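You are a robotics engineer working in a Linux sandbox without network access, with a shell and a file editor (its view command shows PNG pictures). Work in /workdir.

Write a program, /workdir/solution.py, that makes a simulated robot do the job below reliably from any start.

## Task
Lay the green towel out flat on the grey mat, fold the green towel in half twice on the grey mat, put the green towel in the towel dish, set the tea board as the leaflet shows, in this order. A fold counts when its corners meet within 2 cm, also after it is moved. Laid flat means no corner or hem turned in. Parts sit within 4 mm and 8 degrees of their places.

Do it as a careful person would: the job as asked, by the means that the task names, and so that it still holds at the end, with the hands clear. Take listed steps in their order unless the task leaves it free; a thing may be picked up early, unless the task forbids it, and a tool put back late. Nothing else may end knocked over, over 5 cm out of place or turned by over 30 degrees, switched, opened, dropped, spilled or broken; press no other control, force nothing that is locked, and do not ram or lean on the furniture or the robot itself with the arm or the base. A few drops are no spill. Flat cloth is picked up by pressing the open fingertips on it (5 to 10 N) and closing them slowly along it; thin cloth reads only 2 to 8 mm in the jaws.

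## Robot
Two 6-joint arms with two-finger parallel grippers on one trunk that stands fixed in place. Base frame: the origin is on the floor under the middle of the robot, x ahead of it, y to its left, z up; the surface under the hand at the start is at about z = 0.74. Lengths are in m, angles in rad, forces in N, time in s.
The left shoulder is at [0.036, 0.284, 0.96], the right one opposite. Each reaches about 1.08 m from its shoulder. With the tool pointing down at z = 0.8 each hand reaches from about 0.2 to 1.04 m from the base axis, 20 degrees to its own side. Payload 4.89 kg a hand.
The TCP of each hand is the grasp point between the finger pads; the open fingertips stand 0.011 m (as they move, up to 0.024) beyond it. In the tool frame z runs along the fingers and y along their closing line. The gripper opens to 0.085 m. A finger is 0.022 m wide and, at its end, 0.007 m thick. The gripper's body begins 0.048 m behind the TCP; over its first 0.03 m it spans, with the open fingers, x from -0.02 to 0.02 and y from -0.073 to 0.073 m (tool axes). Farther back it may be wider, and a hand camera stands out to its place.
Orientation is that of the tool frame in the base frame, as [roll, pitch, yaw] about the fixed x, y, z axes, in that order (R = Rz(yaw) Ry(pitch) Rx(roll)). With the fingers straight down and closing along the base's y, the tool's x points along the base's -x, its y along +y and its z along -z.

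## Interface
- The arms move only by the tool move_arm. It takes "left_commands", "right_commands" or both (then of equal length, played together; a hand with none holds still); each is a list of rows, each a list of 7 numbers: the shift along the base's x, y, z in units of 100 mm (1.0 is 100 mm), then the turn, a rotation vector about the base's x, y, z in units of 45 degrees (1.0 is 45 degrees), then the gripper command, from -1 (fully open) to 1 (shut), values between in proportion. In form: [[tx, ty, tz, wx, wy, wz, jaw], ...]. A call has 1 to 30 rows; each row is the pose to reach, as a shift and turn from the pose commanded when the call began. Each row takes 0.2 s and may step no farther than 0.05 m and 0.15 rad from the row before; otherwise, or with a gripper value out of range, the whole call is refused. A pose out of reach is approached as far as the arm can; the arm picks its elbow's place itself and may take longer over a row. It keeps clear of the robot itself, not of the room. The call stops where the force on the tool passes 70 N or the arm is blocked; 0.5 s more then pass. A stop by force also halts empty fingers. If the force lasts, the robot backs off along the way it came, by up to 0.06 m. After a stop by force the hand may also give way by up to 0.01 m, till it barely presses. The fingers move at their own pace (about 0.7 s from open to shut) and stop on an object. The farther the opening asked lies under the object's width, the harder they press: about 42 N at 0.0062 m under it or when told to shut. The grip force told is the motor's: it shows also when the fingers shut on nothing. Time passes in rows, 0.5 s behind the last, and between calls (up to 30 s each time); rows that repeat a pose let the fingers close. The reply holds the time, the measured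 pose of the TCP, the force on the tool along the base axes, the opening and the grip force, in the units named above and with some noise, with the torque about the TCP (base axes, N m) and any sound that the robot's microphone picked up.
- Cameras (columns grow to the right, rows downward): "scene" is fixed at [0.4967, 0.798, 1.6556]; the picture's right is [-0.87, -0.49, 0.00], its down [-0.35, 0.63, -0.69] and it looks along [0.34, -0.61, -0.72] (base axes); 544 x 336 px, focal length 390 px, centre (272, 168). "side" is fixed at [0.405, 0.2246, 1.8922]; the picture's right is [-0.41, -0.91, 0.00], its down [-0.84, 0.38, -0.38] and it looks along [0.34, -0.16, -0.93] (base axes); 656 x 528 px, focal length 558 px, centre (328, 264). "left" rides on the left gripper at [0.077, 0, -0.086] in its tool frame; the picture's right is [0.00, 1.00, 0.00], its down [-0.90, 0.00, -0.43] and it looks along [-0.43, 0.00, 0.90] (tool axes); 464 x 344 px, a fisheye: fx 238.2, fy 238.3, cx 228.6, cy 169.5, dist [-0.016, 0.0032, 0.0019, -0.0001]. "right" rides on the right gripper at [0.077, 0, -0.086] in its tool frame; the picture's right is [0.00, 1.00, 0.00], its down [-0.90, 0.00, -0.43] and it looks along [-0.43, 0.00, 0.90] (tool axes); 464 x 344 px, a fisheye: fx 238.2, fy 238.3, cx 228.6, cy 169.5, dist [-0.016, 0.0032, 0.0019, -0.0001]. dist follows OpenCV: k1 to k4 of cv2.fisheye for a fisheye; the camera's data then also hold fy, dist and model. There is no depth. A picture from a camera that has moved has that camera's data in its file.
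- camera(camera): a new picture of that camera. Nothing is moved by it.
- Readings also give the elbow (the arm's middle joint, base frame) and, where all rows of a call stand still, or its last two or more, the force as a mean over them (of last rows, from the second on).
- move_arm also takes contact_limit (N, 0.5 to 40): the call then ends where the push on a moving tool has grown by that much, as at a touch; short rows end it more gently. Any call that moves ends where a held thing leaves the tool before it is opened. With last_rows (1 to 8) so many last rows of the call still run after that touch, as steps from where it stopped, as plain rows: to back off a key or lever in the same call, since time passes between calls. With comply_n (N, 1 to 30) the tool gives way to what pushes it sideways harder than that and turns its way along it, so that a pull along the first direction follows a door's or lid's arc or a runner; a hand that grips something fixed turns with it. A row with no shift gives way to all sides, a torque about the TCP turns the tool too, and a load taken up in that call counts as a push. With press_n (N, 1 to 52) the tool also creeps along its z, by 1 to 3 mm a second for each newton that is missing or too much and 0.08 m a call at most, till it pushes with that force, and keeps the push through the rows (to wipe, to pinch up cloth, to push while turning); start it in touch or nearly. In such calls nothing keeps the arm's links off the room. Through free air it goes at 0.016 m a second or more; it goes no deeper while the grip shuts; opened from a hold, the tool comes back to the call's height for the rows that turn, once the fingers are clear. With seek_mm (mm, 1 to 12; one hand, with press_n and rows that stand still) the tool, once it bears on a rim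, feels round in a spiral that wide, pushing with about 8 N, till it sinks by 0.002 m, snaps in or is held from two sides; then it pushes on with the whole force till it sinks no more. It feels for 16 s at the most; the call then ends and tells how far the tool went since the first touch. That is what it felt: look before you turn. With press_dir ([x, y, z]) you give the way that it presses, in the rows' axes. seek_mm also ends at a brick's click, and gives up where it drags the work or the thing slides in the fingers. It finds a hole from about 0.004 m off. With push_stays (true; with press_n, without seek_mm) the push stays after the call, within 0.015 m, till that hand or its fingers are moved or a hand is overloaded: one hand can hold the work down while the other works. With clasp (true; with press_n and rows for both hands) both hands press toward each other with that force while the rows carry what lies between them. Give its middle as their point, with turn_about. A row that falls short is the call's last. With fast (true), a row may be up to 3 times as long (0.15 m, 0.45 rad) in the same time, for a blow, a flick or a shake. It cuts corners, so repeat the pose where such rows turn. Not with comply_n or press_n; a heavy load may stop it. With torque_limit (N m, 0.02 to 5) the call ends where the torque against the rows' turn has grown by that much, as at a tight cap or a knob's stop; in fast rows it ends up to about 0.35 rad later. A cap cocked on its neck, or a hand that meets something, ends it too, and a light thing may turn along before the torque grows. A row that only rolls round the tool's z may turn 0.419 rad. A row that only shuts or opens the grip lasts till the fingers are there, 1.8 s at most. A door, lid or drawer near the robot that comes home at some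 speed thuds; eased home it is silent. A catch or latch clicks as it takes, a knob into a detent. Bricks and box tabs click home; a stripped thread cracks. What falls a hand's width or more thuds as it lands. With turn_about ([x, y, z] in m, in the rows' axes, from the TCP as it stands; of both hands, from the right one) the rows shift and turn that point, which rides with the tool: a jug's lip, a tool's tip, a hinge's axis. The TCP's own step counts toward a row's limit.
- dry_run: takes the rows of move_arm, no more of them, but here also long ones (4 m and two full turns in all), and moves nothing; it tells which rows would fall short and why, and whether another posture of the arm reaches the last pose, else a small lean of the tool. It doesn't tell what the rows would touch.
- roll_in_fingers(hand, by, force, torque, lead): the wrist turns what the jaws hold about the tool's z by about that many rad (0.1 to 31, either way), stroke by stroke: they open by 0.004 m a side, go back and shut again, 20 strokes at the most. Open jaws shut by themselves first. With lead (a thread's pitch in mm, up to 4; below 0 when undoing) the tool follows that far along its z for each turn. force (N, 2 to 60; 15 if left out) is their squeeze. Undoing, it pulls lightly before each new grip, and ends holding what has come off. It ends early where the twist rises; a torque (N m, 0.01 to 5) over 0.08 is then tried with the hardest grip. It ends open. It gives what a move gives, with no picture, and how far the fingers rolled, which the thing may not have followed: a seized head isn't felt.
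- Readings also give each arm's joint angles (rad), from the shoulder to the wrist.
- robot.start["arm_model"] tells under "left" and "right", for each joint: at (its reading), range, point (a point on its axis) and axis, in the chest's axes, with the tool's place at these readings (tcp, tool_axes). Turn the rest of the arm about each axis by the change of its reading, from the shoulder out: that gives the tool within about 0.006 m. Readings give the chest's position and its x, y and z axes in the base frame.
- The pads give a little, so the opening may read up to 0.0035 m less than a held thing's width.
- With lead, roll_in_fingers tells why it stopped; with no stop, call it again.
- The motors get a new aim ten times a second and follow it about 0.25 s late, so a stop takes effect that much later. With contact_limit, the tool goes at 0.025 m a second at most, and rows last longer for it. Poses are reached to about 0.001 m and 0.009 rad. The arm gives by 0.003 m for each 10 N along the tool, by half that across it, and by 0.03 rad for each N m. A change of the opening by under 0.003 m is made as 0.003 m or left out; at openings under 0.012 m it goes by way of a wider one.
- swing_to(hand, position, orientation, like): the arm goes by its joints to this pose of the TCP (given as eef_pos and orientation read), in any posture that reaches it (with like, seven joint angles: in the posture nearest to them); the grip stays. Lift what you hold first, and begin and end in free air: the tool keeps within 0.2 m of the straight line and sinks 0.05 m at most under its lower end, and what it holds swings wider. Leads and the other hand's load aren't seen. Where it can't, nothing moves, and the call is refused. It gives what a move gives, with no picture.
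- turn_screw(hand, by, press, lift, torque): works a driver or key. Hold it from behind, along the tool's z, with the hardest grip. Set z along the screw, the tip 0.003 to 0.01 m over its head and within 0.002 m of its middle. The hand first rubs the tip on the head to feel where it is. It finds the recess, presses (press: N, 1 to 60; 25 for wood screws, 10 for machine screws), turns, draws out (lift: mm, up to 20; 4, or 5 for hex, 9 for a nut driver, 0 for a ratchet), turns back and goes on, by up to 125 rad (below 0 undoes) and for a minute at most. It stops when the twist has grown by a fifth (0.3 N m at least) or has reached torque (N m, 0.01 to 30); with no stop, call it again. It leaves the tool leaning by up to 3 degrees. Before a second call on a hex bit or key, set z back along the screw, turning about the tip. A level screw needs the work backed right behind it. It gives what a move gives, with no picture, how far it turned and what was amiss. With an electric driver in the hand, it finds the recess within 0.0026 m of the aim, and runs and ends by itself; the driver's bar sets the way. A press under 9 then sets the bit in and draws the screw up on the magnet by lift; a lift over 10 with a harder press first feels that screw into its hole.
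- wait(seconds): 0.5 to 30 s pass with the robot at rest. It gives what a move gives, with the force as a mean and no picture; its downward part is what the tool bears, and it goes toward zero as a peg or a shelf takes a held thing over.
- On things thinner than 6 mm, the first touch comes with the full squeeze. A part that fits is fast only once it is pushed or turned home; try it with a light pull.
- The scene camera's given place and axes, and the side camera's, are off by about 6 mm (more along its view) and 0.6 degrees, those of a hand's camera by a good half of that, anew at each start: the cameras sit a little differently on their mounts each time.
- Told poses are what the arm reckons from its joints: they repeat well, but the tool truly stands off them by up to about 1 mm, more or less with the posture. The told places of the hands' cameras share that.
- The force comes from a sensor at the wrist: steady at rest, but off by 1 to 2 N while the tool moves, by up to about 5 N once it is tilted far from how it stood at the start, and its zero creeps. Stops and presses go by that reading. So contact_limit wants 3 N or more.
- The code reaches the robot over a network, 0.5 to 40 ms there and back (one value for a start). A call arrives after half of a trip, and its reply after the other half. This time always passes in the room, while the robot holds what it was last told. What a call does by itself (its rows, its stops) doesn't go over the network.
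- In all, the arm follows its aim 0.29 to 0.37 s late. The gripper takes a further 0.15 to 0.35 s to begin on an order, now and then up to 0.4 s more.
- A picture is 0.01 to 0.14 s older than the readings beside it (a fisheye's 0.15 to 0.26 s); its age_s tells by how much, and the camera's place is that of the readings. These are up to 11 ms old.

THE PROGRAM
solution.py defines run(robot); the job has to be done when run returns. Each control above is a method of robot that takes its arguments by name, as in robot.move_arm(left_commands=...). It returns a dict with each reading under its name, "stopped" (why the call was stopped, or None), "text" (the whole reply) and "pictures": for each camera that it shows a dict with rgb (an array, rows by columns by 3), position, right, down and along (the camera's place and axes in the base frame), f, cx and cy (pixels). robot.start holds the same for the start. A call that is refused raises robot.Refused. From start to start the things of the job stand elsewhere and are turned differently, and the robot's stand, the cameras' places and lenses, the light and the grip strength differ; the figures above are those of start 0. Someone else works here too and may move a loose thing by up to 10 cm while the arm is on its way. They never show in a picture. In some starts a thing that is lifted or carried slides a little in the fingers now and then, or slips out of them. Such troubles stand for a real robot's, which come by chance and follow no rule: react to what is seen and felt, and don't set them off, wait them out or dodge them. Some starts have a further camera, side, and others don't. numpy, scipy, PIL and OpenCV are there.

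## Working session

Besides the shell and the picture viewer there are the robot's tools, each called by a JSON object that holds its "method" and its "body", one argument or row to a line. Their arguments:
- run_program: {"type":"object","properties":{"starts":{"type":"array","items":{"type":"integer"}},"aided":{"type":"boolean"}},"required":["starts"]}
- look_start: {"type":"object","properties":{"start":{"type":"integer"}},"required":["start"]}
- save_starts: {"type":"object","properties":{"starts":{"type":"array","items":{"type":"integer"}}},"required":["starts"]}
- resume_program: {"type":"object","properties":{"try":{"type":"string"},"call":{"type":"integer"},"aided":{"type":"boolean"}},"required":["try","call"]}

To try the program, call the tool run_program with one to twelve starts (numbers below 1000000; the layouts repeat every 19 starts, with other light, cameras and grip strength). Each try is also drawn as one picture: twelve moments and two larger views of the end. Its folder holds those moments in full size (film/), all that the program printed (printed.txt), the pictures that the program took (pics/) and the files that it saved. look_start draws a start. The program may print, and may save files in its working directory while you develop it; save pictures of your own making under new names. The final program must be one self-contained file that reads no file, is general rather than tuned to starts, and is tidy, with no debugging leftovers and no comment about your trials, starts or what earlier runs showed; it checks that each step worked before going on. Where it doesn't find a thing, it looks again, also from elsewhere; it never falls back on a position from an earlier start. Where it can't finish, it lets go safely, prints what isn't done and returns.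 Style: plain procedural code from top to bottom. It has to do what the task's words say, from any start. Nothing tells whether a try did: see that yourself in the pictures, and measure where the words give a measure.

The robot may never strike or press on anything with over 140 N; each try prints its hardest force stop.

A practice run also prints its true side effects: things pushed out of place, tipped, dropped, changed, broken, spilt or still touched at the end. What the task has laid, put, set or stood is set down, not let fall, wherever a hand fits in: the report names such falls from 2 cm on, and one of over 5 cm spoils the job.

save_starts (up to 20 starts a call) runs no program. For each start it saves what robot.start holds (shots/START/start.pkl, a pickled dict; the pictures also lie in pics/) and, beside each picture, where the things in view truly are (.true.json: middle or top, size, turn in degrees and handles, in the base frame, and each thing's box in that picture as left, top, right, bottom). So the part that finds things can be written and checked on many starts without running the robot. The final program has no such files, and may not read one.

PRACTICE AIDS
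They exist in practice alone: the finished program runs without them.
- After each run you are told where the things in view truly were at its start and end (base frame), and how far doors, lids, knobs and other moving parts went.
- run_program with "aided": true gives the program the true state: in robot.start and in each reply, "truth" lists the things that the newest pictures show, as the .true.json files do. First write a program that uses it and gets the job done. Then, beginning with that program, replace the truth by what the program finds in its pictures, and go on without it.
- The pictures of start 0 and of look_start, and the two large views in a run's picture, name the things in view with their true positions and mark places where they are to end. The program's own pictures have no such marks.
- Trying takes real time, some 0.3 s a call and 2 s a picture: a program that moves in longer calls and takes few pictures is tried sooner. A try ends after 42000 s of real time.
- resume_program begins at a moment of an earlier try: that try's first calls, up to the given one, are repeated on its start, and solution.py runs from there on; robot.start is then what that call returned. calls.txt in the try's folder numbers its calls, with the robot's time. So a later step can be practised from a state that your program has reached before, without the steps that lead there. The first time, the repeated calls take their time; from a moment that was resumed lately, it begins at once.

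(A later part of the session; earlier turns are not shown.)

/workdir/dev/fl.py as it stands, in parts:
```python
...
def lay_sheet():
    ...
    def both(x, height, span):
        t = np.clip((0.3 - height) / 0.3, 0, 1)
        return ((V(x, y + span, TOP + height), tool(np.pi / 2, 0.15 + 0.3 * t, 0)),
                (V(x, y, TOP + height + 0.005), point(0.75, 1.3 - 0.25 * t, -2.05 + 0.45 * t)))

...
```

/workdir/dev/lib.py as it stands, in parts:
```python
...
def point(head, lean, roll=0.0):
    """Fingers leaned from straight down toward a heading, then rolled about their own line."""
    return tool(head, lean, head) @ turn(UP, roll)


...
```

```bash
cd /workdir && cat dev/dbg.py dev/stub.py dev/fake.py mk.sh lg.sh dev/sv.py dev/off.py
```

```text
import pickle as _pk, time as _time
_N = [0]
_T0 = _time.time()
def log(*a):
    with open("log.txt", "a") as f: print(*a, file=f)

def truth(name, r=None):
    r = r or S["now"]
    return [x for x in (r.get("truth") or []) if x["name"] == name]

def shot(cam, name=""):
    r = S["robot"].camera(camera=cam)
    if cam not in r["pictures"]: return
    raw = r["pictures"][cam]
    p = corrected(raw, S["fix"].get(cam, np.zeros(6))); p["truth"] = r.get("truth"); p["tcp"] = {h: pose(h) for h in HANDS}; p["fix"] = S["fix"].get(cam); p["mat"] = S.get("mat")
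    _N[0] += 1
    _pk.dump(p, open(f"k{_N[0]:03d}_{cam}_{name}.pkl", "wb"))
    t = truth("green towel", r)
    if t:
        o = S["own"] = np.array(t[0]["own_corners"])
        log("   towel", name, "open", t[0].get("lies_open"), "own", t[0].get("own_corners"), "top", t[0].get("top_z"), "spread %.3f" % np.linalg.norm(o[:, None] - o, axis=-1).max(), "k%d" % _N[0])
    return p
snap = shot

def say(tag, r=None):
    r = r or S["now"]
    extra = [l for l in r["text"].split("\n") if not l.startswith(("left_", "right_", "time_s", "chest", "stopped")) and "joints allow" not in l]
    log(tag, "t=%.1f" % r["time_s"], "wall=%.0f" % (_time.time() - _T0), (r["stopped"] or "")[:60], *[f"| {h[0]} {r[h+'_eef_pos']} F{r[h+'_wrist_force']} w={r[h+'_gripper_width']}" for h in HANDS], *extra)

def which():
    sig = {0:0.5228,1:0.5703,2:0.6114,3:0.6881,4:0.6177,5:0.5573,6:0.5538,7:0.6676,8:0.5516,9:0.6831,10:0.5944,11:0.6646,12:0.6473,13:0.6341,14:0.5341,15:0.5735,16:0.5489,17:0.6543,18:0.5749}
    return min(sig, key=lambda k: abs(sig[k] - S["robot"].start["left_eef_pos"][0]))
import json as _j, glob as _g
_st={"k":0}
_my=truth("grey mat",_fake.start)[0]["top"][1]
def shot(cam,name=""): _st["name"]=name; return name
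def snap(*a): pass
def find_mat(p,c): return V(.81,_my,0),0.0
def find_dish(p,c): return V(.885,_my-.343,0),0.0
def calibrate(p,m,y): return np.zeros(6),m,y
def towel_mask(pic,c,half,z):
    t=truth("green towel",_fake.start)[0]["centre"]; X,Y=np.meshgrid(*[np.arange(-half,half,.001)]*2)
    return np.hypot(X+c[0]-t[0],Y+c[1]-t[1])<.07
def hanging_tip(pics,top):
    _st["k"]+=1
    return top-[0,0,(.2 if top[1]<_my-.2 and top[0]>.72 else .33 if _st["k"]<4 and _st.get("twice") else .42)]
_st["twice"]=True
def outline(pic, c, **k):
    x,y=S["middle"][:2]; way = 1 if which() % 2 == 0 else -1
    if pic=="triangle":
        A=V(0.60,_my-0.2); P=[A,A+0.3*flat(1.36-.78)[:2],A+.424*flat(1.36)[:2]]
    else:
        x0,x1,y0,y1={"over":(.55,.81,y-.158,y+.158),"flat":(x-.158,x+.158,y-.158,y+.158),"one":(.63,.79,y-.158,y+.158),"two":(.63,.79,y-.079+way*.079,y+.079+way*.079)}[pic]
        P=[V(x0,y0),V(x1,y0),V(x1,y1),V(x0,y1)]
    n=len(P)
    return np.concatenate([np.linspace(P[i],P[(i+1)%n],int(np.linalg.norm(P[i]-P[(i+1)%n])*1000),endpoint=False) for i in range(n)])
def width(h): return max(0.003,S["now"][h+"_gripper_width"])
_T=Trouble
class Trouble(Exception):
    def __init__(s,*a):
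        import traceback; print(a,[f.line[:60] for f in traceback.extract_stack()[2:-2]]); print(open('log.txt').read().split('\n')[-2][:300])
"""Kinematic stand-in for the robot: runs solution.py offline to catch errors in paths."""
import sys, pickle, json, glob, os, numpy as np
from scipy.spatial.transform import Rotation as Rot
def segd(a,b,c,d):
    t=np.linspace(0,1,9)[:,None]; return np.linalg.norm((a+(b-a)*t)[:,None]-(c+(d-c)*t)[None],axis=-1).min()
class Fake:
    class Refused(Exception): pass
    def __init__(s, i, g, t0=None):
        s.start = pickle.load(open(f'/workdir/shots/{i}/start.pkl','rb')); s.g=g
        th={}
        for f in glob.glob(f'/workdir/shots/{i}/pics/*.true.json'):
            for t in json.load(open(f))['things']: th[(t['name'],str(t.get('centre',t.get('top'))))]=t
        s.start['truth']=list(th.values()); s.now=dict(s.start); s.held=None; s.gap=(9,); s.spare={'left':(9,),'right':(9,)}; s.n=0
    def caps(s,h,p,R):
        k=s.g['links'](h,p,R); b=np.array([.06,.42 if h=='left' else -.42,.96]); m=k['end']+k['across']*.134
        s.spare[h]=min(s.spare[h],(round(k['spare'],3),s.n))
        return [(b,k['elbow'],.06),(k['elbow'],k['end'],.05),(k['end'],m,.05),(m,k['wrist'],.05),(k['wrist'],p-.06*R[:,2],.045),(p-.06*R[:,2],p,.012)]
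    def move_arm(s, **k):
        n=dict(s.now); s.n+=1; P={}
        N=len(k.get('left_commands') or k.get('right_commands'))
        for h in ('left','right'):
            rows=k.get(h+'_commands'); p0=np.array(n[h+'_eef_pos']); R0=Rot.from_euler('xyz',n[h+'_orientation'])
            P[h]=[(p0,R0.as_matrix())]*N
            if rows:
                a=np.array([[0]*7]+rows,float); f=3 if k.get('fast') else 1
                assert len(rows)<=30 and np.linalg.norm(np.diff(a[:,:3],axis=0),axis=1).max()<=0.5*f
                P[h]=[(p0+r[:3]*.1,(Rot.from_rotvec(r[3:6]*np.pi/4)*R0).as_matrix()) for r in a[1:]]
                n[h+'_eef_pos']=P[h][-1][0].round(4).tolist()
                n[h+'_orientation']=Rot.from_matrix(P[h][-1][1]).as_euler('xyz').tolist()
                n[h+'_gripper_width']=max(0.0015,(1-a[-1,6])*.0425); n['time_s']=s.now['time_s']+.2*len(rows)+.5
                if a[-1,6]>.9 and s.now[h+'_gripper_width']>0.01: s.held=h
        for l,r in zip(P['left'],P['right']):
            A,B=s.caps('left',*l),s.caps('right',*r)
            s.gap=min(s.gap,min((round(segd(a[0],a[1],b[0],b[1])-a[2]-b[2],3),s.n,i,j) for i,a in enumerate(A) for j,b in enumerate(B)))
        if s.held:
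            p=np.array(n[s.held+'_eef_pos'])
            for t in n['truth']:
                if t['name']=='green towel': t['own_corners']=(np.array([[0,0,-(.41 if p[2]>1.35 else .16)],[.05,0,-.15],[0,.05,-.1],[0,0,0]])+p).tolist()
        s.now=n; return n
    def camera(s, camera): return s.now
    def wait(s, seconds): return s.now
if __name__=='__main__':
    os.makedirs('/tmp/fake',exist_ok=True); os.chdir('/tmp/fake')
    for i in map(int,sys.argv[1:]):
        if os.path.exists('log.txt'): os.remove('log.txt')
        g={}; exec(compile(open('/workdir/solution.py').read(),'solution.py','exec'),g); r=Fake(i,g); g['_fake']=r
        if os.path.exists('/workdir/dev/stub.py'): exec(open('/workdir/dev/stub.py').read(),g)
        try: g['run'](r); print(i,'ok',round(r.now['time_s']),'gap',[float(x) for x in r.gap],'spare',{h:[float(x) for x in v] for h,v in r.spare.items()})
        except Exception as e:
            import traceback; print(i,repr(e),[f.line[:70] for f in traceback.extract_tb(e.__traceback__)[1:4]]); print(open('log.txt').read().split('\n')[-2][:300])
#!/bin/bash
cd /workdir; cat dev/lib.py dev/see.py dev/dbg.py "$@" > solution.py; python3 -m py_compile solution.py
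#!/bin/bash
# lg.sh run "starts" pattern : compact log lines
for s in $2; do echo "== $s"; grep -E "$3" /workdir/runs/$1_start$s/log.txt | sed -E 's/F\[[^]]*\]//g; s/ wall=[0-9]+//; s/([0-9]\.[0-9]{3})[0-9]+(,|\])/\1\2/g; s/  +/ /g; s/0\./\./g' | cut -c1-${4:-170}; done
import sys,re
exec(open('/workdir/dev/off.py').read())
run,s,pat=sys.argv[1:4]; n=int(sys.argv[4]) if len(sys.argv)>4 else 4
ims=[]
for f in sorted(glob.glob(f'/workdir/runs/{run}_start{s}/k*.pkl')):
    name=f.split('/')[-1][5:-4]
    if not re.search(pat,name): continue
    p=L(f); im=bgr(p) if name.startswith(('left','right')) else crop(p,300)
    im=cv2.resize(im,(300,222),interpolation=cv2.INTER_AREA) if name.startswith(('left','right')) else im[39:261]
    cv2.putText(im,name,(3,12),0,0.45,(0,255,255),1); ims.append(im)
while len(ims)%n: ims.append(ims[0]*0)
cv2.imwrite('/workdir/v/a.png',np.vstack([np.hstack(ims[i:i+n]) for i in range(0,len(ims),n)]))
import sys, pickle, glob, json
sys.path.insert(0,'/workdir'); sys.path.insert(0,'/workdir/dev')
from lib import *
from montage import montage
class FR: pass
def load_start(i):
    r=FR(); r.start=pickle.load(open(f'/workdir/shots/{i}/start.pkl','rb')); begin(r); return r.start
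def tri(obs):
    A=np.zeros((3,3)); b=np.zeros(3)
    for pic,uv in obs:
        d=rays(pic,uv); M=np.eye(3)-np.outer(d,d); A+=M; b+=M@pic['position']
    return np.linalg.solve(A,b)
def L(f): return pickle.load(open(f,'rb'))
def bgr(p): return np.ascontiguousarray(p['rgb'][...,::-1])
def T(p,name): return [t for t in (p.get('truth') or []) if t['name']==name]
def topview(p,x0,x1,y0,y1,res=0.001,z=0.742):
    X,Y=np.meshgrid(np.arange(x1,x0,-res),np.arange(y1,y0,-res),indexing='ij')
    uv=project(p,np.stack([X,Y,np.full_like(X,z)],-1)).astype(np.float32)
    return cv2.remap(bgr(p),uv[...,0],uv[...,1],cv2.INTER_CUBIC)
def marked(p):
    im=bgr(p).copy()
    for t in T(p,'green towel'):
        for c in t['own_corners']: cv2.circle(im,tuple(project(p,c).astype(int)),4,(0,0,255),1)
    return im
def top(p,my,res=0.001):
    q=dict(p); q['rgb']=marked(p)[...,::-1]
    return topview(q,0.56,1.08,my-0.26,my+0.26,res)
MY={i:0.37 for i in range(19)}; MY.update({6:.27,8:.27,7:.47,12:.47,9:.42,17:.42,16:.32})
log=lambda *a:print(*a)
exec(open('/workdir/dev/see.py').read())
def show(p,my,res=0.0014,half=0.28,z=0.742,cx=0.81):
    """top view (x up, y left) with outline, vertices (yellow) and true corners (red)"""
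    im=topview(p,cx-half,cx+half,my-half,my+half,res,z)
    px=lambda q:(int(round((my+half-q[1])/res)),int(round((cx+half-q[0])/res)))
    try:
        rim=outline(p,(cx,my),z)
        for v in vertices(rim):
            cv2.circle(im,px(v['p']),2,(0,255,255),-1); cv2.putText(im,'%d'%np.degrees(v['angle']),px(v['p']+[.005,-.005,0]),0,0.35,(0,255,255),1)
        cv2.putText(im,'%.3f'%(cv2.contourArea(rim.astype(np.float32))/0.09),(3,im.shape[0]-6),0,0.5,(255,255,255),1)
    except Exception as e: print(e)
    for t in T(p,'green towel'):
        for c in t['own_corners']: cv2.circle(im,px(c),4,(0,0,255) if c[2]<0.752 else (255,0,255),1)
    return im
def crop(p,size=300):
    im=marked(p); t=T(p,'green towel')
    if t:
        uv=project(p,np.array(t[0]['own_corners'])); c=(uv.min(0)+uv.max(0))/2; h=max(60,(uv.max(0)-uv.min(0)).max()*0.7); k=size/2/h
        im=cv2.warpAffine(im,np.array([[k,0,size/2-c[0]*k],[0,k,size/2-c[1]*k]]),(size,size),flags=cv2.INTER_CUBIC)
    return im
def K(run,s,name): return [L(f) for f in sorted(glob.glob(f'/workdir/runs/{run}_start{s}/k*{name}.pkl'))]
```

```bash
cd /workdir && python3 - <<'E'
s=open('dev/fl.py').read()
s=s.replace("point(0.75, 1.3 - 0.25 * t, -2.05 + 0.45 * t)))","point(0.75, 1.3 - 0.42 * min(1, 1.7 * t), -2.05 + 0.45 * t)))")
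open('dev/fl.py','w').write(s)
E
./mk.sh dev/fl.py dev/e11.py; python3 dev/fake.py 0 1 4 6 7 8 9 12 16 17
```

```text
0 ok 226 gap [0.042, 31.0, 4.0, 2.0] spare {'left': [0.002, 109.0], 'right': [0.008, 10.0]}
1 ok 220 gap [0.042, 31.0, 4.0, 2.0] spare {'left': [0.002, 108.0], 'right': [0.015, 80.0]}
4 ok 228 gap [0.042, 32.0, 4.0, 2.0] spare {'left': [0.002, 110.0], 'right': [0.015, 81.0]}
6 ok 226 gap [0.02, 14.0, 4.0, 2.0] spare {'left': [0.006, 110.0], 'right': [0.015, 80.0]}
7 ok 219 gap [0.056, 91.0, 2.0, 4.0] spare {'left': [0.023, 109.0], 'right': [0.006, 6.0]}
8 ok 226 gap [0.02, 14.0, 4.0, 2.0] spare {'left': [0.006, 110.0], 'right': [0.015, 80.0]}
9 ok 220 gap [0.054, 14.0, 4.0, 2.0] spare {'left': [0.005, 109.0], 'right': [0.017, 78.0]}
("a place is out of the right arm's reach",) ['move(left=[w[0] for w in way], right=[w[1] for w in way], st']
INFEASIBLE right [0.552 0.286 0.794] {'end': [0.47, 0.021, 0.87], 'wrist': [0.415, 0.159, 0.947], 'spare': 0.208, 'roll': 1.626, 'skew': 0.056}
trouble a place is out of the right arm's reach
12 ok 114 gap [0.064, 14.0, 4.0, 2.0] spare {'left': [0.056, 58.0], 'right': [0.006, 10.0]}
16 ok 226 gap [0.031, 31.0, 4.0, 2.0] spare {'left': [0.002, 109.0], 'right': [0.009, 80.0]}
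17 ok 220 gap [0.054, 14.0, 4.0, 2.0] spare {'left': [0.006, 109.0], 'right': [0.013, 10.0]}
```

```bash
cd /workdir && sed -i 's/1.3 - 0.42 \* min(1, 1.7 \* t)/1.3 - 0.5 * min(1, 1.5 * t)/' dev/fl.py && ./mk.sh dev/fl.py dev/e11.py; python3 dev/fake.py 0 6 7 9 12
```

```text
0 ok 226 gap [0.042, 31.0, 4.0, 2.0] spare {'left': [0.002, 109.0], 'right': [0.008, 10.0]}
6 ok 226 gap [0.02, 14.0, 4.0, 2.0] spare {'left': [0.006, 110.0], 'right': [0.015, 80.0]}
7 ok 219 gap [0.056, 91.0, 2.0, 4.0] spare {'left': [0.023, 109.0], 'right': [0.006, 6.0]}
9 ok 220 gap [0.054, 14.0, 4.0, 2.0] spare {'left': [0.005, 109.0], 'right': [0.017, 78.0]}
12 ok 224 gap [0.064, 14.0, 4.0, 2.0] spare {'left': [0.024, 110.0], 'right': [0.006, 10.0]}
```

{"method": "run_program", "body": {
  "starts": [0,1,2,3,4,5,6,7,8,9,12,16],
  "aided": true
}}

```text
start 0: the program ran to its end; ended at 156 s after 85 calls; force stops 0; side effects: none; picture: runs/016_start0/film.png
truly, at the start (base frame, m): green towel middle [0.973, -0.197, 0.758], its own corners [[0.983, -0.15, 0.741], [1.053, -0.249, 0.766], [0.984, -0.303, 0.741], [0.864, -0.089, 0.741]], 32% lying open; grey mat top [0.81, 0.37, 0.741], turned -90.0 degrees; towel dish top [0.885, 0.027, 0.744], turned -90.0 degrees; tea board middle [0.643, 0.024, 0.75], turned 92.0 degrees; clay teapot middle [0.761, -0.162, 0.766], turned -94.0 degrees; tea strainer middle [0.716, -0.289, 0.759], turned -172.0 degrees; teapot lid middle [0.779, -0.257, 0.756], turned -94.0 degrees; tasting cup middle [0.653, -0.111, 0.757], turned 87.0 degrees; tasting cup middle [0.642, -0.185, 0.757], turned -84.0 degrees; tasting cup middle [0.64, -0.26, 0.757], turned -64.0 degrees; leaflet middle [0.57, -0.447, 0.873], turned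 0.0 degrees; brown sugar jar middle [0.605, -0.605, 0.807], turned 0.0 degrees; syrup stand middle [0.77, -0.65, 0.764], turned 0.0 degrees; pump collar middle [0.495, -0.63, 0.755], turned 0.0 degrees; honey jar middle [0.935, -0.605, 0.807], turned 0.0 degrees
truly, at the end (base frame, m): green towel middle [0.625, 0.361, 0.714], its own corners [[0.747, 0.197, 0.742], [0.76, 0.513, 0.743], [0.551, 0.513, 0.619], [0.558, 0.213, 0.609]], 63% lying open; grey mat top [0.81, 0.37, 0.741], turned -90.0 degrees; towel dish top [0.885, 0.027, 0.744], turned -90.0 degrees; tea board middle [0.643, 0.024, 0.75], turned 92.0 degrees; clay teapot middle [0.761, -0.162, 0.766], turned -94.0 degrees; tea strainer middle [0.716, -0.289, 0.759], turned -172.0 degrees; teapot lid middle [0.779, -0.257, 0.756], turned -94.0 degrees; tasting cup middle [0.653, -0.111, 0.757], turned 87.0 degrees; tasting cup middle [0.642, -0.185, 0.757], turned -84.0 degrees; tasting cup middle [0.64, -0.26, 0.757], turned -64.0 degrees; towel dish middle [0.885, 0.027, 0.75], turned -90.0 degrees; red staff t-shirt middle [0.787, 0.693, 0.786], its own corners (two of the hem, then the upper outer ends) [[0.829, 0.792, 0.742], [0.811, 0.76, 0.741], [0.747, 0.79, 0.77], [0.761, 0.79, 0.744]], the middle of its top edge [0.765, 0.635, 0.818], 12% lying open

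start 1: the program ran to its end; ended at 220 s after 117 calls; force stops 0; side effects: none; picture: runs/016_start1/film.png
truly, at the start (base frame, m): green towel middle [0.935, -0.209, 0.76], its own corners [[0.973, -0.142, 0.741], [1.008, -0.274, 0.741], [0.902, -0.201, 0.791], [0.902, -0.085, 0.741]], 28% lying open; grey mat top [0.81, 0.37, 0.741], turned -90.0 degrees; towel dish top [0.885, 0.027, 0.744], turned -90.0 degrees; tea board middle [0.672, 0.113, 0.751], turned 94.0 degrees; clay teapot middle [0.734, -0.101, 0.766], turned -88.0 degrees; tea strainer middle [0.711, -0.262, 0.759], turned -79.0 degrees; teapot lid middle [0.781, -0.259, 0.756], turned -95.0 degrees; tasting cup middle [0.64, -0.066, 0.757], turned 58.0 degrees; tasting cup middle [0.653, -0.192, 0.757], turned -93.0 degrees; tasting cup middle [0.624, -0.267, 0.757], turned 140.0 degrees; leaflet middle [0.57, -0.447, 0.873], turned 0.0 degrees; brown sugar jar middle [0.605, -0.605, 0.807], turned 0.0 degrees; syrup stand middle [0.77, -0.65, 0.764], turned 0.0 degrees; honey jar middle [0.935, -0.605, 0.807], turned 0.0 degrees; pump collar middle [0.495, -0.63, 0.755], turned 0.0 degrees
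truly, at the end (base frame, m): green towel middle [0.872, 0.046, 0.76], its own corners [[0.821, -0.066, 0.745], [0.824, -0.049, 0.745], [0.873, -0.022, 0.752], [0.91, 0.183, 0.744]], 27% lying open; grey mat top [0.81, 0.37, 0.741], turned -90.0 degrees; towel dish top [0.885, 0.027, 0.744], turned -90.0 degrees; tea board middle [0.672, 0.113, 0.751], turned 94.0 degrees; clay teapot middle [0.734, -0.101, 0.766], turned -88.0 degrees; tea strainer middle [0.711, -0.262, 0.759], turned -79.0 degrees; teapot lid middle [0.781, -0.259, 0.756], turned -95.0 degrees; tasting cup middle [0.64, -0.066, 0.757], turned 58.0 degrees; tasting cup middle [0.653, -0.192, 0.757], turned -93.0 degrees; tasting cup middle [0.624, -0.267, 0.757], turned 140.0 degrees; towel dish middle [0.885, 0.027, 0.75], turned -90.0 degrees; leaflet middle [1.151, -0.079, 0.873], turned -85.0 degrees

start 2: the program ran to its end; ended at 42 s after 23 calls; force stops 0; side effects: tea cloth is still touched; picture: runs/016_start2/film.png
truly, at the start (base frame, m): green towel middle [0.919, -0.218, 0.76], its own corners [[0.963, -0.148, 0.741], [0.989, -0.276, 0.741], [0.889, -0.207, 0.781], [0.885, -0.114, 0.741]], 26% lying open; grey mat top [0.81, 0.37, 0.741], turned -90.0 degrees; towel dish top [0.885, 0.027, 0.744], turned -90.0 degrees; tea board middle [0.671, 0.03, 0.75], turned -100.0 degrees; clay teapot middle [0.712, -0.158, 0.766], turned -95.0 degrees; tea strainer middle [0.71, -0.261, 0.759], turned -91.0 degrees; teapot lid middle [0.784, -0.267, 0.756], turned -69.0 degrees; tasting cup middle [0.636, -0.12, 0.757], turned -82.0 degrees; tasting cup middle [0.63, -0.193, 0.757], turned 175.0 degrees; tasting cup middle [0.616, -0.28, 0.757], turned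 -101.0 degrees; leaflet middle [0.57, -0.447, 0.873], turned 0.0 degrees; brown sugar jar middle [0.605, -0.605, 0.807], turned 0.0 degrees
truly, at the end (base frame, m): green towel middle [0.779, 0.174, 1.216], its own corners [[0.758, 0.182, 1.143], [0.856, 0.161, 1.127], [0.774, 0.158, 1.111], [0.736, 0.215, 1.169]], 13% lying open; grey mat top [0.81, 0.37, 0.741], turned -90.0 degrees; towel dish top [0.885, 0.027, 0.744], turned -90.0 degrees; tea board middle [0.671, 0.03, 0.75], turned -100.0 degrees; clay teapot middle [0.712, -0.158, 0.766], turned -95.0 degrees; tea strainer middle [0.71, -0.261, 0.759], turned -91.0 degrees; teapot lid middle [0.784, -0.267, 0.756], turned -69.0 degrees; tasting cup middle [0.636, -0.12, 0.757], turned -82.0 degrees; tasting cup middle [0.63, -0.193, 0.757], turned 175.0 degrees; tasting cup middle [0.616, -0.28, 0.757], turned -101.0 degrees
trouble an arm fell short

start 3: the program ran to its end; ended at 153 s after 87 calls; force stops 0; side effects: tea cloth is still touched; picture: runs/016_start3/film.png
truly, at the start (base frame, m): green towel middle [0.945, -0.203, 0.764], its own corners [[0.981, -0.145, 0.762], [1.006, -0.266, 0.741], [0.917, -0.206, 0.796], [0.934, -0.113, 0.741]], 25% lying open; grey mat top [0.81, 0.37, 0.741], turned -90.0 degrees; towel dish top [0.885, 0.027, 0.744], turned -90.0 degrees; tea board middle [0.668, 0.039, 0.75], turned -86.0 degrees; clay teapot middle [0.71, -0.15, 0.766], turned -102.0 degrees; tea strainer middle [0.72, -0.275, 0.759], turned 125.0 degrees; teapot lid middle [0.804, -0.28, 0.756], turned -96.0 degrees; tasting cup middle [0.625, -0.101, 0.757], turned -92.0 degrees; tasting cup middle [0.619, -0.171, 0.757], turned -87.0 degrees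; tasting cup middle [0.635, -0.269, 0.757], turned -79.0 degrees; leaflet middle [0.57, -0.447, 0.873], turned 0.0 degrees; brown sugar jar middle [0.605, -0.605, 0.807], turned 0.0 degrees; towel dish middle [0.885, 0.027, 0.75], turned -90.0 degrees; syrup stand middle [0.77, -0.65, 0.764], turned 0.0 degrees; honey jar middle [0.935, -0.605, 0.807], turned 0.0 degrees; pump collar middle [0.495, -0.63, 0.755], turned 0.0 degrees
truly, at the end (base frame, m): green towel middle [0.482, 0.31, 1.022], its own corners [[0.508, 0.32, 1.17], [0.427, 0.277, 0.983], [0.349, 0.42, 0.891], [0.421, 0.275, 0.991]], 24% lying open; grey mat top [0.81, 0.37, 0.741], turned -90.0 degrees; towel dish top [0.885, 0.027, 0.744], turned -90.0 degrees; tea board middle [0.668, 0.039, 0.75], turned -86.0 degrees; clay teapot middle [0.71, -0.15, 0.766], turned -102.0 degrees; tea strainer middle [0.72, -0.275, 0.759], turned 125.0 degrees; teapot lid middle [0.804, -0.28, 0.756], turned -96.0 degrees; tasting cup middle [0.625, -0.101, 0.757], turned -92.0 degrees; tasting cup middle [0.619, -0.171, 0.757], turned -87.0 degrees; tasting cup middle [0.635, -0.269, 0.757], turned -79.0 degrees
trouble stopped in row 17 (right hand): the held thing left the tool; the commanded pose is now the measured one

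start 4: the program ran to its end; ended at 137 s after 71 calls; force stops 0; side effects: none; picture: runs/016_start4/film.png
truly, at the start (base frame, m): green towel middle [0.939, -0.207, 0.761], its own corners [[0.978, -0.145, 0.741], [1.016, -0.274, 0.741], [0.872, -0.194, 0.767], [0.874, -0.116, 0.741]], 26% lying open; grey mat top [0.81, 0.37, 0.741], turned -90.0 degrees; towel dish top [0.885, 0.027, 0.744], turned -90.0 degrees; tea board middle [0.676, 0.118, 0.751], turned -179.0 degrees; clay teapot middle [0.705, -0.164, 0.766], turned -89.0 degrees; tea strainer middle [0.696, -0.266, 0.759], turned -53.0 degrees; teapot lid middle [0.778, -0.276, 0.756], turned -174.0 degrees; tasting cup middle [0.666, -0.065, 0.757], turned -114.0 degrees; tasting cup middle [0.618, -0.191, 0.757], turned -73.0 degrees; tasting cup middle [0.618, -0.295, 0.757], turned -125.0 degrees; pump barrel middle [0.436, -0.755, 0.814], turned 0.0 degrees; pump collar middle [0.495, -0.63, 0.755], turned 0.0 degrees; brown sugar jar middle [0.605, -0.605, 0.807], turned 0.0 degrees; pump plunger middle [0.548, -0.755, 0.785], turned 0.0 degrees; leaflet middle [0.57, -0.446, 0.873], turned 0.0 degrees; parts drainer middle [0.52, -0.755, 0.764], turned 0.0 degrees
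truly, at the end (base frame, m): green towel middle [0.635, 0.34, 0.723], its own corners [[0.793, 0.476, 0.747], [0.554, 0.497, 0.654], [0.557, 0.222, 0.609], [0.736, 0.187, 0.772]], 66% lying open; grey mat top [0.81, 0.37, 0.741], turned -90.0 degrees; towel dish top [0.885, 0.027, 0.744], turned -90.0 degrees; tea board middle [0.676, 0.118, 0.751], turned -179.0 degrees; clay teapot middle [0.705, -0.164, 0.766], turned -89.0 degrees; tea strainer middle [0.696, -0.266, 0.759], turned -53.0 degrees; teapot lid middle [0.778, -0.276, 0.756], turned -174.0 degrees; tasting cup middle [0.666, -0.065, 0.757], turned -114.0 degrees; tasting cup middle [0.618, -0.191, 0.757], turned -73.0 degrees; tasting cup middle [0.618, -0.295, 0.757], turned -125.0 degrees; towel dish middle [0.885, 0.027, 0.75], turned -90.0 degrees; red staff t-shirt middle [0.786, 0.694, 0.786], its own corners (two of the hem, then the upper outer ends) [[0.829, 0.792, 0.742], [0.811, 0.76, 0.741], [0.747, 0.79, 0.77], [0.761, 0.79, 0.744]], the middle of its top edge [0.764, 0.635, 0.818], 12% lying open

start 5: the program ran to its end; ended at 90 s after 53 calls; force stops 0; side effects: tea cloth is still touched; picture: runs/016_start5/film.png
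truly, at the start (base frame, m): green towel middle [0.935, -0.214, 0.759], its own corners [[0.974, -0.144, 0.741], [0.998, -0.277, 0.741], [0.902, -0.192, 0.776], [0.895, -0.11, 0.741]], 26% lying open; grey mat top [0.81, 0.37, 0.741], turned -90.0 degrees; towel dish top [0.885, 0.027, 0.744], turned -90.0 degrees; tea board middle [0.676, 0.031, 0.75], turned -82.0 degrees; clay teapot middle [0.726, -0.144, 0.766], turned 94.0 degrees; tea strainer middle [0.732, -0.299, 0.759], turned 3.0 degrees; teapot lid middle [0.779, -0.237, 0.756], turned -95.0 degrees; tasting cup middle [0.651, -0.119, 0.757], turned -86.0 degrees; tasting cup middle [0.622, -0.186, 0.757], turned -79.0 degrees; tasting cup middle [0.648, -0.269, 0.757], turned -10.0 degrees; leaflet middle [0.57, -0.447, 0.873], turned 0.0 degrees; brown sugar jar middle [0.605, -0.605, 0.807], turned 0.0 degrees
truly, at the end (base frame, m): green towel middle [0.741, 0.156, 1.256], its own corners [[0.79, 0.122, 1.154], [0.743, 0.206, 1.056], [0.761, 0.097, 1.222], [0.746, 0.129, 1.37]], 15% lying open; grey mat top [0.81, 0.37, 0.741], turned -90.0 degrees; towel dish top [0.885, 0.027, 0.744], turned -90.0 degrees; tea board middle [0.676, 0.031, 0.75], turned -82.0 degrees; clay teapot middle [0.726, -0.144, 0.766], turned 94.0 degrees; tea strainer middle [0.732, -0.299, 0.759], turned 3.0 degrees; teapot lid middle [0.779, -0.237, 0.756], turned -95.0 degrees; tasting cup middle [0.651, -0.119, 0.757], turned -86.0 degrees; tasting cup middle [0.622, -0.186, 0.757], turned -79.0 degrees; tasting cup middle [0.648, -0.269, 0.757], turned -10.0 degrees
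trouble an arm fell short

start 6: the program ran to its end; ended at 44 s after 29 calls; force stops 0; side effects: tea cloth is still touched; picture: runs/016_start6/film.png
truly, at the start (base frame, m): green towel middle [0.919, -0.318, 0.76], its own corners [[0.963, -0.247, 0.741], [0.989, -0.376, 0.741], [0.889, -0.307, 0.781], [0.885, -0.214, 0.741]], 26% lying open; grey mat top [0.81, 0.27, 0.741], turned -90.0 degrees; towel dish top [0.885, -0.073, 0.744], turned -90.0 degrees; tea board middle [0.666, -0.048, 0.75], turned -106.0 degrees; clay teapot middle [0.742, -0.265, 0.766], turned -26.0 degrees; tea strainer middle [0.716, -0.382, 0.759], turned -162.0 degrees; teapot lid middle [0.785, -0.356, 0.756], turned -94.0 degrees; tasting cup middle [0.634, -0.205, 0.757], turned -9.0 degrees; tasting cup middle [0.625, -0.331, 0.757], turned -89.0 degrees; tasting cup middle [0.627, -0.394, 0.757], turned -4.0 degrees; leaflet middle [0.57, -0.546, 0.873], turned 0.0 degrees; brown sugar jar middle [0.605, -0.705, 0.807], turned 0.0 degrees; towel dish middle [0.885, -0.073, 0.75], turned -90.0 degrees
truly, at the end (base frame, m): green towel middle [0.769, 0.075, 1.207], its own corners [[0.778, 0.077, 1.114], [0.799, 0.149, 1.151], [0.748, -0.001, 1.149], [0.76, 0.083, 1.135]], 11% lying open; grey mat top [0.81, 0.27, 0.741], turned -90.0 degrees; towel dish top [0.885, -0.073, 0.744], turned -90.0 degrees; tea board middle [0.666, -0.048, 0.75], turned -106.0 degrees; clay teapot middle [0.742, -0.265, 0.766], turned -26.0 degrees; tea strainer middle [0.716, -0.382, 0.759], turned -162.0 degrees; teapot lid middle [0.785, -0.356, 0.756], turned -94.0 degrees; tasting cup middle [0.634, -0.205, 0.757], turned -9.0 degrees; tasting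 cup middle [0.625, -0.331, 0.757], turned -89.0 degrees; tasting cup middle [0.627, -0.394, 0.757], turned -4.0 degrees
trouble an arm fell short

start 7: the program ran to its end; ended at 42 s after 23 calls; force stops 0; side effects: tea cloth is still touched; picture: runs/016_start7/film.png
truly, at the start (base frame, m): green towel middle [0.939, -0.115, 0.761], its own corners [[0.97, -0.043, 0.741], [1.022, -0.169, 0.741], [0.902, -0.136, 0.789], [0.889, -0.007, 0.741]], 31% lying open; grey mat top [0.81, 0.47, 0.741], turned -90.0 degrees; towel dish top [0.885, 0.127, 0.744], turned -90.0 degrees; tea board middle [0.656, 0.155, 0.75], turned -98.0 degrees; clay teapot middle [0.738, -0.051, 0.766], turned -70.0 degrees; tea strainer middle [0.709, -0.165, 0.759], turned -95.0 degrees; teapot lid middle [0.771, -0.174, 0.756], turned -93.0 degrees; tasting cup middle [0.645, 0.01, 0.757], turned -102.0 degrees; tasting cup middle [0.617, -0.105, 0.757], turned 25.0 degrees; tasting cup middle [0.64, -0.188, 0.757], turned 108.0 degrees; leaflet middle [0.57, -0.347, 0.873], turned 0.0 degrees; brown sugar jar middle [0.605, -0.505, 0.807], turned 0.0 degrees; towel dish middle [0.885, 0.127, 0.75], turned -90.0 degrees; syrup stand middle [0.77, -0.55, 0.764], turned 0.0 degrees
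truly, at the end (base frame, m): green towel middle [0.777, 0.277, 1.231], its own corners [[0.727, 0.287, 1.173], [0.823, 0.325, 1.113], [0.77, 0.207, 1.127], [0.773, 0.294, 1.192]], 15% lying open; grey mat top [0.81, 0.47, 0.741], turned -90.0 degrees; towel dish top [0.885, 0.127, 0.744], turned -90.0 degrees; tea board middle [0.656, 0.155, 0.75], turned -98.0 degrees; clay teapot middle [0.738, -0.051, 0.766], turned -70.0 degrees; tea strainer middle [0.709, -0.165, 0.759], turned -95.0 degrees; teapot lid middle [0.771, -0.174, 0.756], turned -93.0 degrees; tasting cup middle [0.645, 0.01, 0.757], turned -102.0 degrees; tasting cup middle [0.617, -0.105, 0.757], turned 25.0 degrees; tasting cup middle [0.64, -0.188, 0.757], turned 108.0 degrees
trouble an arm fell short

start 8: the program ran to its end; ended at 177 s after 98 calls; force stops 0; side effects: none; picture: runs/016_start8/film.png
truly, at the start (base frame, m): green towel middle [0.936, -0.315, 0.76], its own corners [[0.973, -0.251, 0.741], [1.013, -0.382, 0.741], [0.925, -0.319, 0.785], [0.909, -0.203, 0.742]], 25% lying open; grey mat top [0.81, 0.27, 0.741], turned -90.0 degrees; towel dish top [0.885, -0.073, 0.744], turned -90.0 degrees; tea board middle [0.652, -0.04, 0.75], turned 97.0 degrees; clay teapot middle [0.702, -0.227, 0.766], turned -98.0 degrees; tea strainer middle [0.684, -0.373, 0.759], turned -75.0 degrees; teapot lid middle [0.789, -0.361, 0.756], turned -102.0 degrees; tasting cup middle [0.613, -0.198, 0.757], turned 180.0 degrees; tasting cup middle [0.611, -0.284, 0.757], turned 61.0 degrees; tasting cup middle [0.617, -0.379, 0.757], turned -81.0 degrees; leaflet middle [0.57, -0.547, 0.873], turned 0.0 degrees; brown sugar jar middle [0.605, -0.705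, 0.807], turned 0.0 degrees; towel dish middle [0.885, -0.073, 0.75], turned -90.0 degrees; honey jar middle [0.935, -0.705, 0.807], turned 0.0 degrees; syrup stand middle [0.77, -0.75, 0.764], turned 0.0 degrees
truly, at the end (base frame, m): green towel middle [0.614, 0.261, 0.708], its own corners [[0.759, 0.396, 0.742], [0.709, 0.086, 0.742], [0.558, 0.135, 0.577], [0.565, 0.425, 0.617]], 58% lying open; grey mat top [0.81, 0.27, 0.741], turned -90.0 degrees; towel dish top [0.885, -0.073, 0.744], turned -90.0 degrees; tea board middle [0.652, -0.04, 0.75], turned 97.0 degrees; clay teapot middle [0.702, -0.227, 0.766], turned -98.0 degrees; tea strainer middle [0.684, -0.373, 0.759], turned -75.0 degrees; teapot lid middle [0.789, -0.361, 0.756], turned -102.0 degrees; tasting cup middle [0.613, -0.198, 0.757], turned 180.0 degrees; tasting cup middle [0.611, -0.284, 0.757], turned 61.0 degrees; tasting cup middle [0.617, -0.379, 0.757], turned -81.0 degrees; towel dish middle [0.885, -0.073, 0.75], turned -90.0 degrees; red staff t-shirt middle [0.786, 0.593, 0.786], its own corners (two of the hem, then the upper outer ends) [[0.829, 0.692, 0.742], [0.811, 0.66, 0.741], [0.747, 0.69, 0.77], [0.761, 0.69, 0.744]], the middle of its top edge [0.765, 0.535, 0.818], 12% lying open

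start 9: the program ran to its end; ended at 48 s after 32 calls; force stops 0; side effects: tea cloth is still touched; picture: runs/016_start9/film.png
truly, at the start (base frame, m): green towel middle [0.942, -0.167, 0.76], its own corners [[0.982, -0.095, 0.741], [1.015, -0.229, 0.741], [0.896, -0.156, 0.774], [0.918, -0.053, 0.741]], 31% lying open; grey mat top [0.81, 0.42, 0.741], turned -90.0 degrees; towel dish top [0.885, 0.077, 0.744], turned -90.0 degrees; tea board middle [0.673, 0.078, 0.75], turned -86.0 degrees; clay teapot middle [0.71, -0.089, 0.766], turned -94.0 degrees; tea strainer middle [0.78, -0.117, 0.759], turned -93.0 degrees; teapot lid middle [0.772, -0.206, 0.756], turned -91.0 degrees; tasting cup middle [0.613, -0.057, 0.757], turned -89.0 degrees; tasting cup middle [0.621, -0.156, 0.757], turned -79.0 degrees; tasting cup middle [0.632, -0.249, 0.757], turned -26.0 degrees; leaflet middle [0.57, -0.397, 0.873], turned 0.0 degrees; towel dish middle [0.885, 0.077, 0.75], turned -90.0 degrees; brown sugar jar middle [0.605, -0.555, 0.807], turned 0.0 degrees
truly, at the end (base frame, m): green towel middle [0.767, 0.238, 1.194], its own corners [[0.764, 0.232, 1.114], [0.793, 0.278, 1.09], [0.732, 0.191, 1.216], [0.788, 0.251, 1.137]], 11% lying open; grey mat top [0.81, 0.42, 0.741], turned -90.0 degrees; towel dish top [0.885, 0.077, 0.744], turned -90.0 degrees; tea board middle [0.673, 0.078, 0.75], turned -86.0 degrees; clay teapot middle [0.71, -0.089, 0.766], turned -94.0 degrees; tea strainer middle [0.78, -0.117, 0.759], turned -93.0 degrees; teapot lid middle [0.772, -0.206, 0.756], turned -91.0 degrees; tasting cup middle [0.613, -0.057, 0.757], turned -89.0 degrees; tasting cup middle [0.621, -0.156, 0.757], turned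 -79.0 degrees; tasting cup middle [0.632, -0.249, 0.757], turned -26.0 degrees
trouble an arm fell short

start 12: the program ran to its end; ended at 42 s after 28 calls; force stops 0; side effects: tea cloth is still touched; picture: runs/016_start12/film.png
truly, at the start (base frame, m): green towel middle [0.932, -0.106, 0.761], its own corners [[0.981, -0.043, 0.741], [1.011, -0.173, 0.743], [0.91, -0.126, 0.792], [0.903, 0.003, 0.742]], 30% lying open; grey mat top [0.81, 0.47, 0.741], turned -90.0 degrees; towel dish top [0.885, 0.127, 0.744], turned -90.0 degrees; tea board middle [0.666, 0.113, 0.75], turned -93.0 degrees; clay teapot middle [0.733, -0.051, 0.766], turned -96.0 degrees; tea strainer middle [0.716, -0.174, 0.759], turned 15.0 degrees; teapot lid middle [0.794, -0.188, 0.756], turned -88.0 degrees; tasting cup middle [0.625, -0.02, 0.757], turned 85.0 degrees; tasting cup middle [0.649, -0.096, 0.757], turned -89.0 degrees; tasting cup middle [0.629, -0.174, 0.757], turned -87.0 degrees; leaflet middle [0.57, -0.347, 0.873], turned 0.0 degrees; brown sugar jar middle [0.605, -0.505, 0.807], turned 0.0 degrees; towel dish middle [0.885, 0.127, 0.75], turned -90.0 degrees; syrup stand middle [0.77, -0.55, 0.764], turned 0.0 degrees; honey jar middle [0.935, -0.505, 0.807], turned 0.0 degrees
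truly, at the end (base frame, m): green towel middle [0.767, 0.273, 1.225], its own corners [[0.767, 0.29, 1.179], [0.795, 0.274, 1.046], [0.746, 0.299, 1.092], [0.741, 0.318, 1.281]], 12% lying open; grey mat top [0.81, 0.47, 0.741], turned -90.0 degrees; towel dish top [0.885, 0.127, 0.744], turned -90.0 degrees; tea board middle [0.666, 0.113, 0.75], turned -93.0 degrees; clay teapot middle [0.733, -0.051, 0.766], turned -96.0 degrees; tea strainer middle [0.716, -0.174, 0.759], turned 15.0 degrees; teapot lid middle [0.794, -0.188, 0.756], turned -88.0 degrees; tasting cup middle [0.625, -0.02, 0.757], turned 85.0 degrees; tasting cup middle [0.649, -0.096, 0.757], turned -89.0 degrees; tasting cup middle [0.629, -0.174, 0.757], turned -87.0 degrees
trouble the towel fell

start 16: the program ran to its end; ended at 45 s after 29 calls; force stops 0; side effects: tea cloth is still touched; picture: runs/016_start16/film.png
truly, at the start (base frame, m): green towel middle [0.944, -0.288, 0.76], its own corners [[0.99, -0.205, 0.741], [1.004, -0.342, 0.744], [0.908, -0.29, 0.789], [0.9, -0.186, 0.741]], 29% lying open; grey mat top [0.81, 0.32, 0.741], turned -90.0 degrees; towel dish top [0.885, -0.023, 0.744], turned -90.0 degrees; tea board middle [0.688, 0.002, 0.75], turned -93.0 degrees; clay teapot middle [0.716, -0.183, 0.766], turned -94.0 degrees; tea strainer middle [0.699, -0.319, 0.759], turned -74.0 degrees; teapot lid middle [0.81, -0.329, 0.756], turned -80.0 degrees; tasting cup middle [0.637, -0.153, 0.757], turned -106.0 degrees; tasting cup middle [0.618, -0.231, 0.757], turned 135.0 degrees; tasting cup middle [0.626, -0.334, 0.757], turned -95.0 degrees; leaflet middle [0.57, -0.496, 0.873], turned 0.0 degrees; brown sugar jar middle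 [0.605, -0.655, 0.807], turned 0.0 degrees; pump collar middle [0.495, -0.68, 0.755], turned 0.0 degrees; syrup stand middle [0.77, -0.7, 0.764], turned 0.0 degrees; towel dish middle [0.885, -0.023, 0.75], turned -90.0 degrees
truly, at the end (base frame, m): green towel middle [0.781, 0.128, 1.207], its own corners [[0.765, 0.124, 1.121], [0.85, 0.157, 1.126], [0.747, 0.102, 1.247], [0.733, 0.143, 1.142]], 12% lying open; grey mat top [0.81, 0.32, 0.741], turned -90.0 degrees; towel dish top [0.885, -0.023, 0.744], turned -90.0 degrees; tea board middle [0.688, 0.002, 0.75], turned -93.0 degrees; clay teapot middle [0.716, -0.183, 0.766], turned -94.0 degrees; tea strainer middle [0.699, -0.319, 0.759], turned -74.0 degrees; teapot lid middle [0.81, -0.329, 0.756], turned -80.0 degrees; tasting cup middle [0.637, -0.153, 0.757], turned -106.0 degrees; tasting cup middle [0.618, -0.231, 0.757], turned 135.0 degrees; tasting cup middle [0.626, -0.334, 0.757], turned -95.0 degrees
trouble an arm fell short
```

```bash
cd /workdir; ./lg.sh 016 "0 1 2 3 4 5 6 7 8 9 12 16" "^(calibrated|TIP|span|FLAT|ONE|TWO|TROUBLE|STOPPED|INFEASIBLE|RESULT)" 230
```

```text
== 0
calibrated [ -1.5 .5 5.7 -11.7 .4 -.4] [ .8088 .3687 -.0027 .208] [148, 114, 99] .32
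TIP l [.822 .182 1.052] len .304 [ .002 -.002 .009] lowest 1.043
TIP r [.692 .224 1.078] len .412 [ .007 -. .004] lowest 1.074
RESULT 0 {'l': .0026}
span .2862
FLAT .188 .309 blunt .012 [-.111 -.009 . ] -.01
FLAT .188 .309 blunt .013 [-.11 -.009 . ] -.01
== 1
calibrated [ 2. 6.4 5.5 1.3 3.2 -3.8] [ .8099 .3694 -.0078 .209] [129, 101, 96] .28
TIP l [.787 .132 1.096] len .260 [ .01 -.006 .029] lowest 1.067
TIP r [.746 .239 1.097] len .392 [.018 .011 .006] lowest 1.091
RESULT 0 {'l': .0026}
span .27280000000000004
FLAT .316 .292 blunt .014 [-.013 .013 . ] -.17
FLAT .318 .293 blunt .011 [-.006 .013 . ] -.11
RESULT 0 {'l': .002, 'r': .0006}
ONE [.156 .265 .066]
RESULT 2 {'l': .0045}
TWO [.135 .183 .026]
RESULT 4 {'l': .0035}
== 2
calibrated [-.4 -2.5 1.6 -1.3 2.1 6.6] [ 8.094e-01 3.698e-01 -1.000e-04 2.094e-01] [145, 114, 102] .22
TIP l [.731 .19 1.196] len .160 [-.026 .009 -.034] lowest 1.197
STOPPED t=42.4 | l [.637, .214, 1.101] w=.07 | r [.739, .149, 1.275] w=.0036 left hand out of reach, approached as far as the arm can: row 7 (row 7: joint 4 at its end (1 is at the shoulder); short by .006 m and .052 rad)
TROUBLE an arm fell short
== 3
calibrated [ 6.3 .5 4.9 7.5 -5.3 .6] [ .8101 .3687 -.0037 .209] [144, 110, 104] .28
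TIP l [.698 .203 1.228] len .128 [-.045 -.007 -.039] lowest 1.24
TIP l [.819 .198 1.134] len .104 [-.034 .005 .001] lowest 1.122
TIP r [.636 .204 1.186] len .304 [-.032 -.03 -.031] lowest 1.201
TIP r [.655 .213 1.122] len .292 [-.013 -.02 -.019] lowest 1.124
TIP l [.748 .156 1.016] len .297 [-.019 -.017 .016] lowest 1.0
TIP l [.757 .17 1.129] len .280 [-.002 -.015 .037] lowest 1.092
TIP r [.612 .185 1.182] len .308 [-.029 -.068 -.027] lowest 1.209
STOPPED t=153.0 stopped in row 17 (right hand): the held thing left the tool | l [.549, .319, 1.141] w=.0704 | r [.740, .128, 1.321] w=.0
TROUBLE stopped in row 17 (right hand): the held thing left the tool; the commanded pose is now the measured one
== 4
calibrated [ 1.8 -2.1 -1.2 -2.4 -1.9 2.1] [.8086 .3704 .0013 .209] [134, 101, 110] .23
TIP l [.769 .133 1.098] len .259 [ .003 -.001 .002] lowest 1.096
TIP r [.695 .254 1.082] len .408 [ .01 -.013 .003] lowest 1.079
RESULT 0 {'l': .0024}
span .25129999999999997
FLAT .189 .295 blunt .023 [-.113 -.038 . ] -.07
FLAT .208 .297 blunt .025 [-.103 -.034 . ] -.07
== 5
calibrated [-2.1 -1. -.5 -1.2 -2.3 -3.4] [.8086 .3709 .0009 .209 ] [148, 116, 108] .1
TIP l [.785 .161 1.14 ] len .216 [-.029 .022 .021] lowest 1.119
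TIP r [.736 .194 1.113] len .376 [-.018 -.004 .031] lowest 1.082
TIP l [.74 .203 .993] len .323 [-.004 -.002 .031] lowest .962
TIP l [.725 .196 1.133] len .300 [-.018 -.01 .054] lowest 1.079
STOPPED t=89.7 | l [.630, .216, 1.103] w=.07 | r [.738, .131, 1.415] w=.0016 left hand out of reach, approached as far as the arm can: row 7 (row 7: joint 4 at its end (1 is at the shoulder); short by .009 m and .07 rad)
TROUBLE an arm fell short
== 6
calibrated [ 1.9 -.1 -.7 -3.1 -7. -1.4] [ 8.089e-01 2.696e-01 -3.000e-04 2.091e-01] [141, 113, 109] .09
TIP l [.692 .087 1.2 ] len .156 [-.068 .005 -.035] lowest 1.214
TIP l [.704 .088 1.134] len .132 [-.056 .006 -.011] lowest 1.124
STOPPED t=44.1 | l [.602, .035, 1.139] w=.0704 | r [.739, .050, 1.262] w=.0036 right hand out of reach, approached as far as the arm can: row 1 (row 1: the arm would meet the other arm; short by .015 m and .0 rad)
TROUBLE an arm fell short
== 7
calibrated [ 1.1 . -8.8 1.8 1.2 -4.1] [ .8097 .4694 -.0034 .21 ] [142, 115, 108] .3
TIP l [.718 .29 1.168] len .188 [-.009 .004 -.063] lowest 1.171
STOPPED t=41.7 | l [.622, .306, 1.106] w=.07 | r [.739, .249, 1.303] w=.0024 left hand out of reach, approached as far as the arm can: row 7 (row 7: joint 4 at its end (1 is at the shoulder); short by .014 m and .14 rad)
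TROUBLE an arm fell short
== 8
calibrated [ 1. 3.3 1.4 .6 -1. 2. ] [ .8106 .2706 -.0022 .209] [135, 103, 101] .16
TIP l [.811 .066 1.056] len .300 [.038 .002 .025] lowest 1.031
TIP r [.7 .15 1.114] len .376 [.002 .011 .025] lowest 1.089
TIP l [.812 .081 .972] len .344 [ .016 -.003 .006] lowest .966
TIP l [.798 .082 1.109] len .344 [ .002 -.002 .005] lowest 1.104
TIP r [.694 .106 1.093] len .397 [-.029 -.015 .022] lowest 1.071
RESULT 0 {'l': .0024}
span .29209999999999997
FLAT .170 .311 blunt .017 [-.121 -.016 . ] -.12
FLAT .166 .311 blunt .016 [-.116 -.017 . ] -.1
== 9
calibrated [ .6 2.4 -2.5 -1.4 -.4 -3. ] [ .8112 .4199 -.0016 .209] [139, 112, 101] .1
TIP l [.699 .263 1.211] len .144 [-.064 .032 -.028] lowest 1.216
TIP l [.767 .276 1.135] len .120 [-.025 -.003 .02 ] lowest 1.115
STOPPED t=48.4 | l [.669, .297, 1.102] w=.0704 | r [.741, .200, 1.235] w=.0029 left hand out of reach, approached as far as the arm can: row 7 (row 7: joint 4 at its end (1 is at the shoulder); short by .009 m and .052 rad)
TROUBLE an arm fell short
== 12
calibrated [-1.1 -1.7 -2. 1.6 3.9 1.8] [8.101e-01 4.696e-01 6.000e-04 2.103e-01] [144, 115, 106] .29
TROUBLE the towel fell
== 16
calibrated [-1.6 3.1 -1. -1.1 5.9 2.9] [ .8104 .32 -.0032 .209] [144, 114, 99] .09
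TIP l [.692 .152 1.222] len .135 [-.041 .009 -.036] lowest 1.237
TIP l [.8 .16 1.132] len .112 [-.05 .002 .002] lowest 1.125
STOPPED t=44.7 | l [.603, .086, 1.14] w=.07 | r [.740, .099, 1.244] w=.0036 right hand out of reach, approached as far as the arm can: row 1 (row 1: the arm would meet the other arm; short by .018 m and .0 rad)
TROUBLE an arm fell short
```

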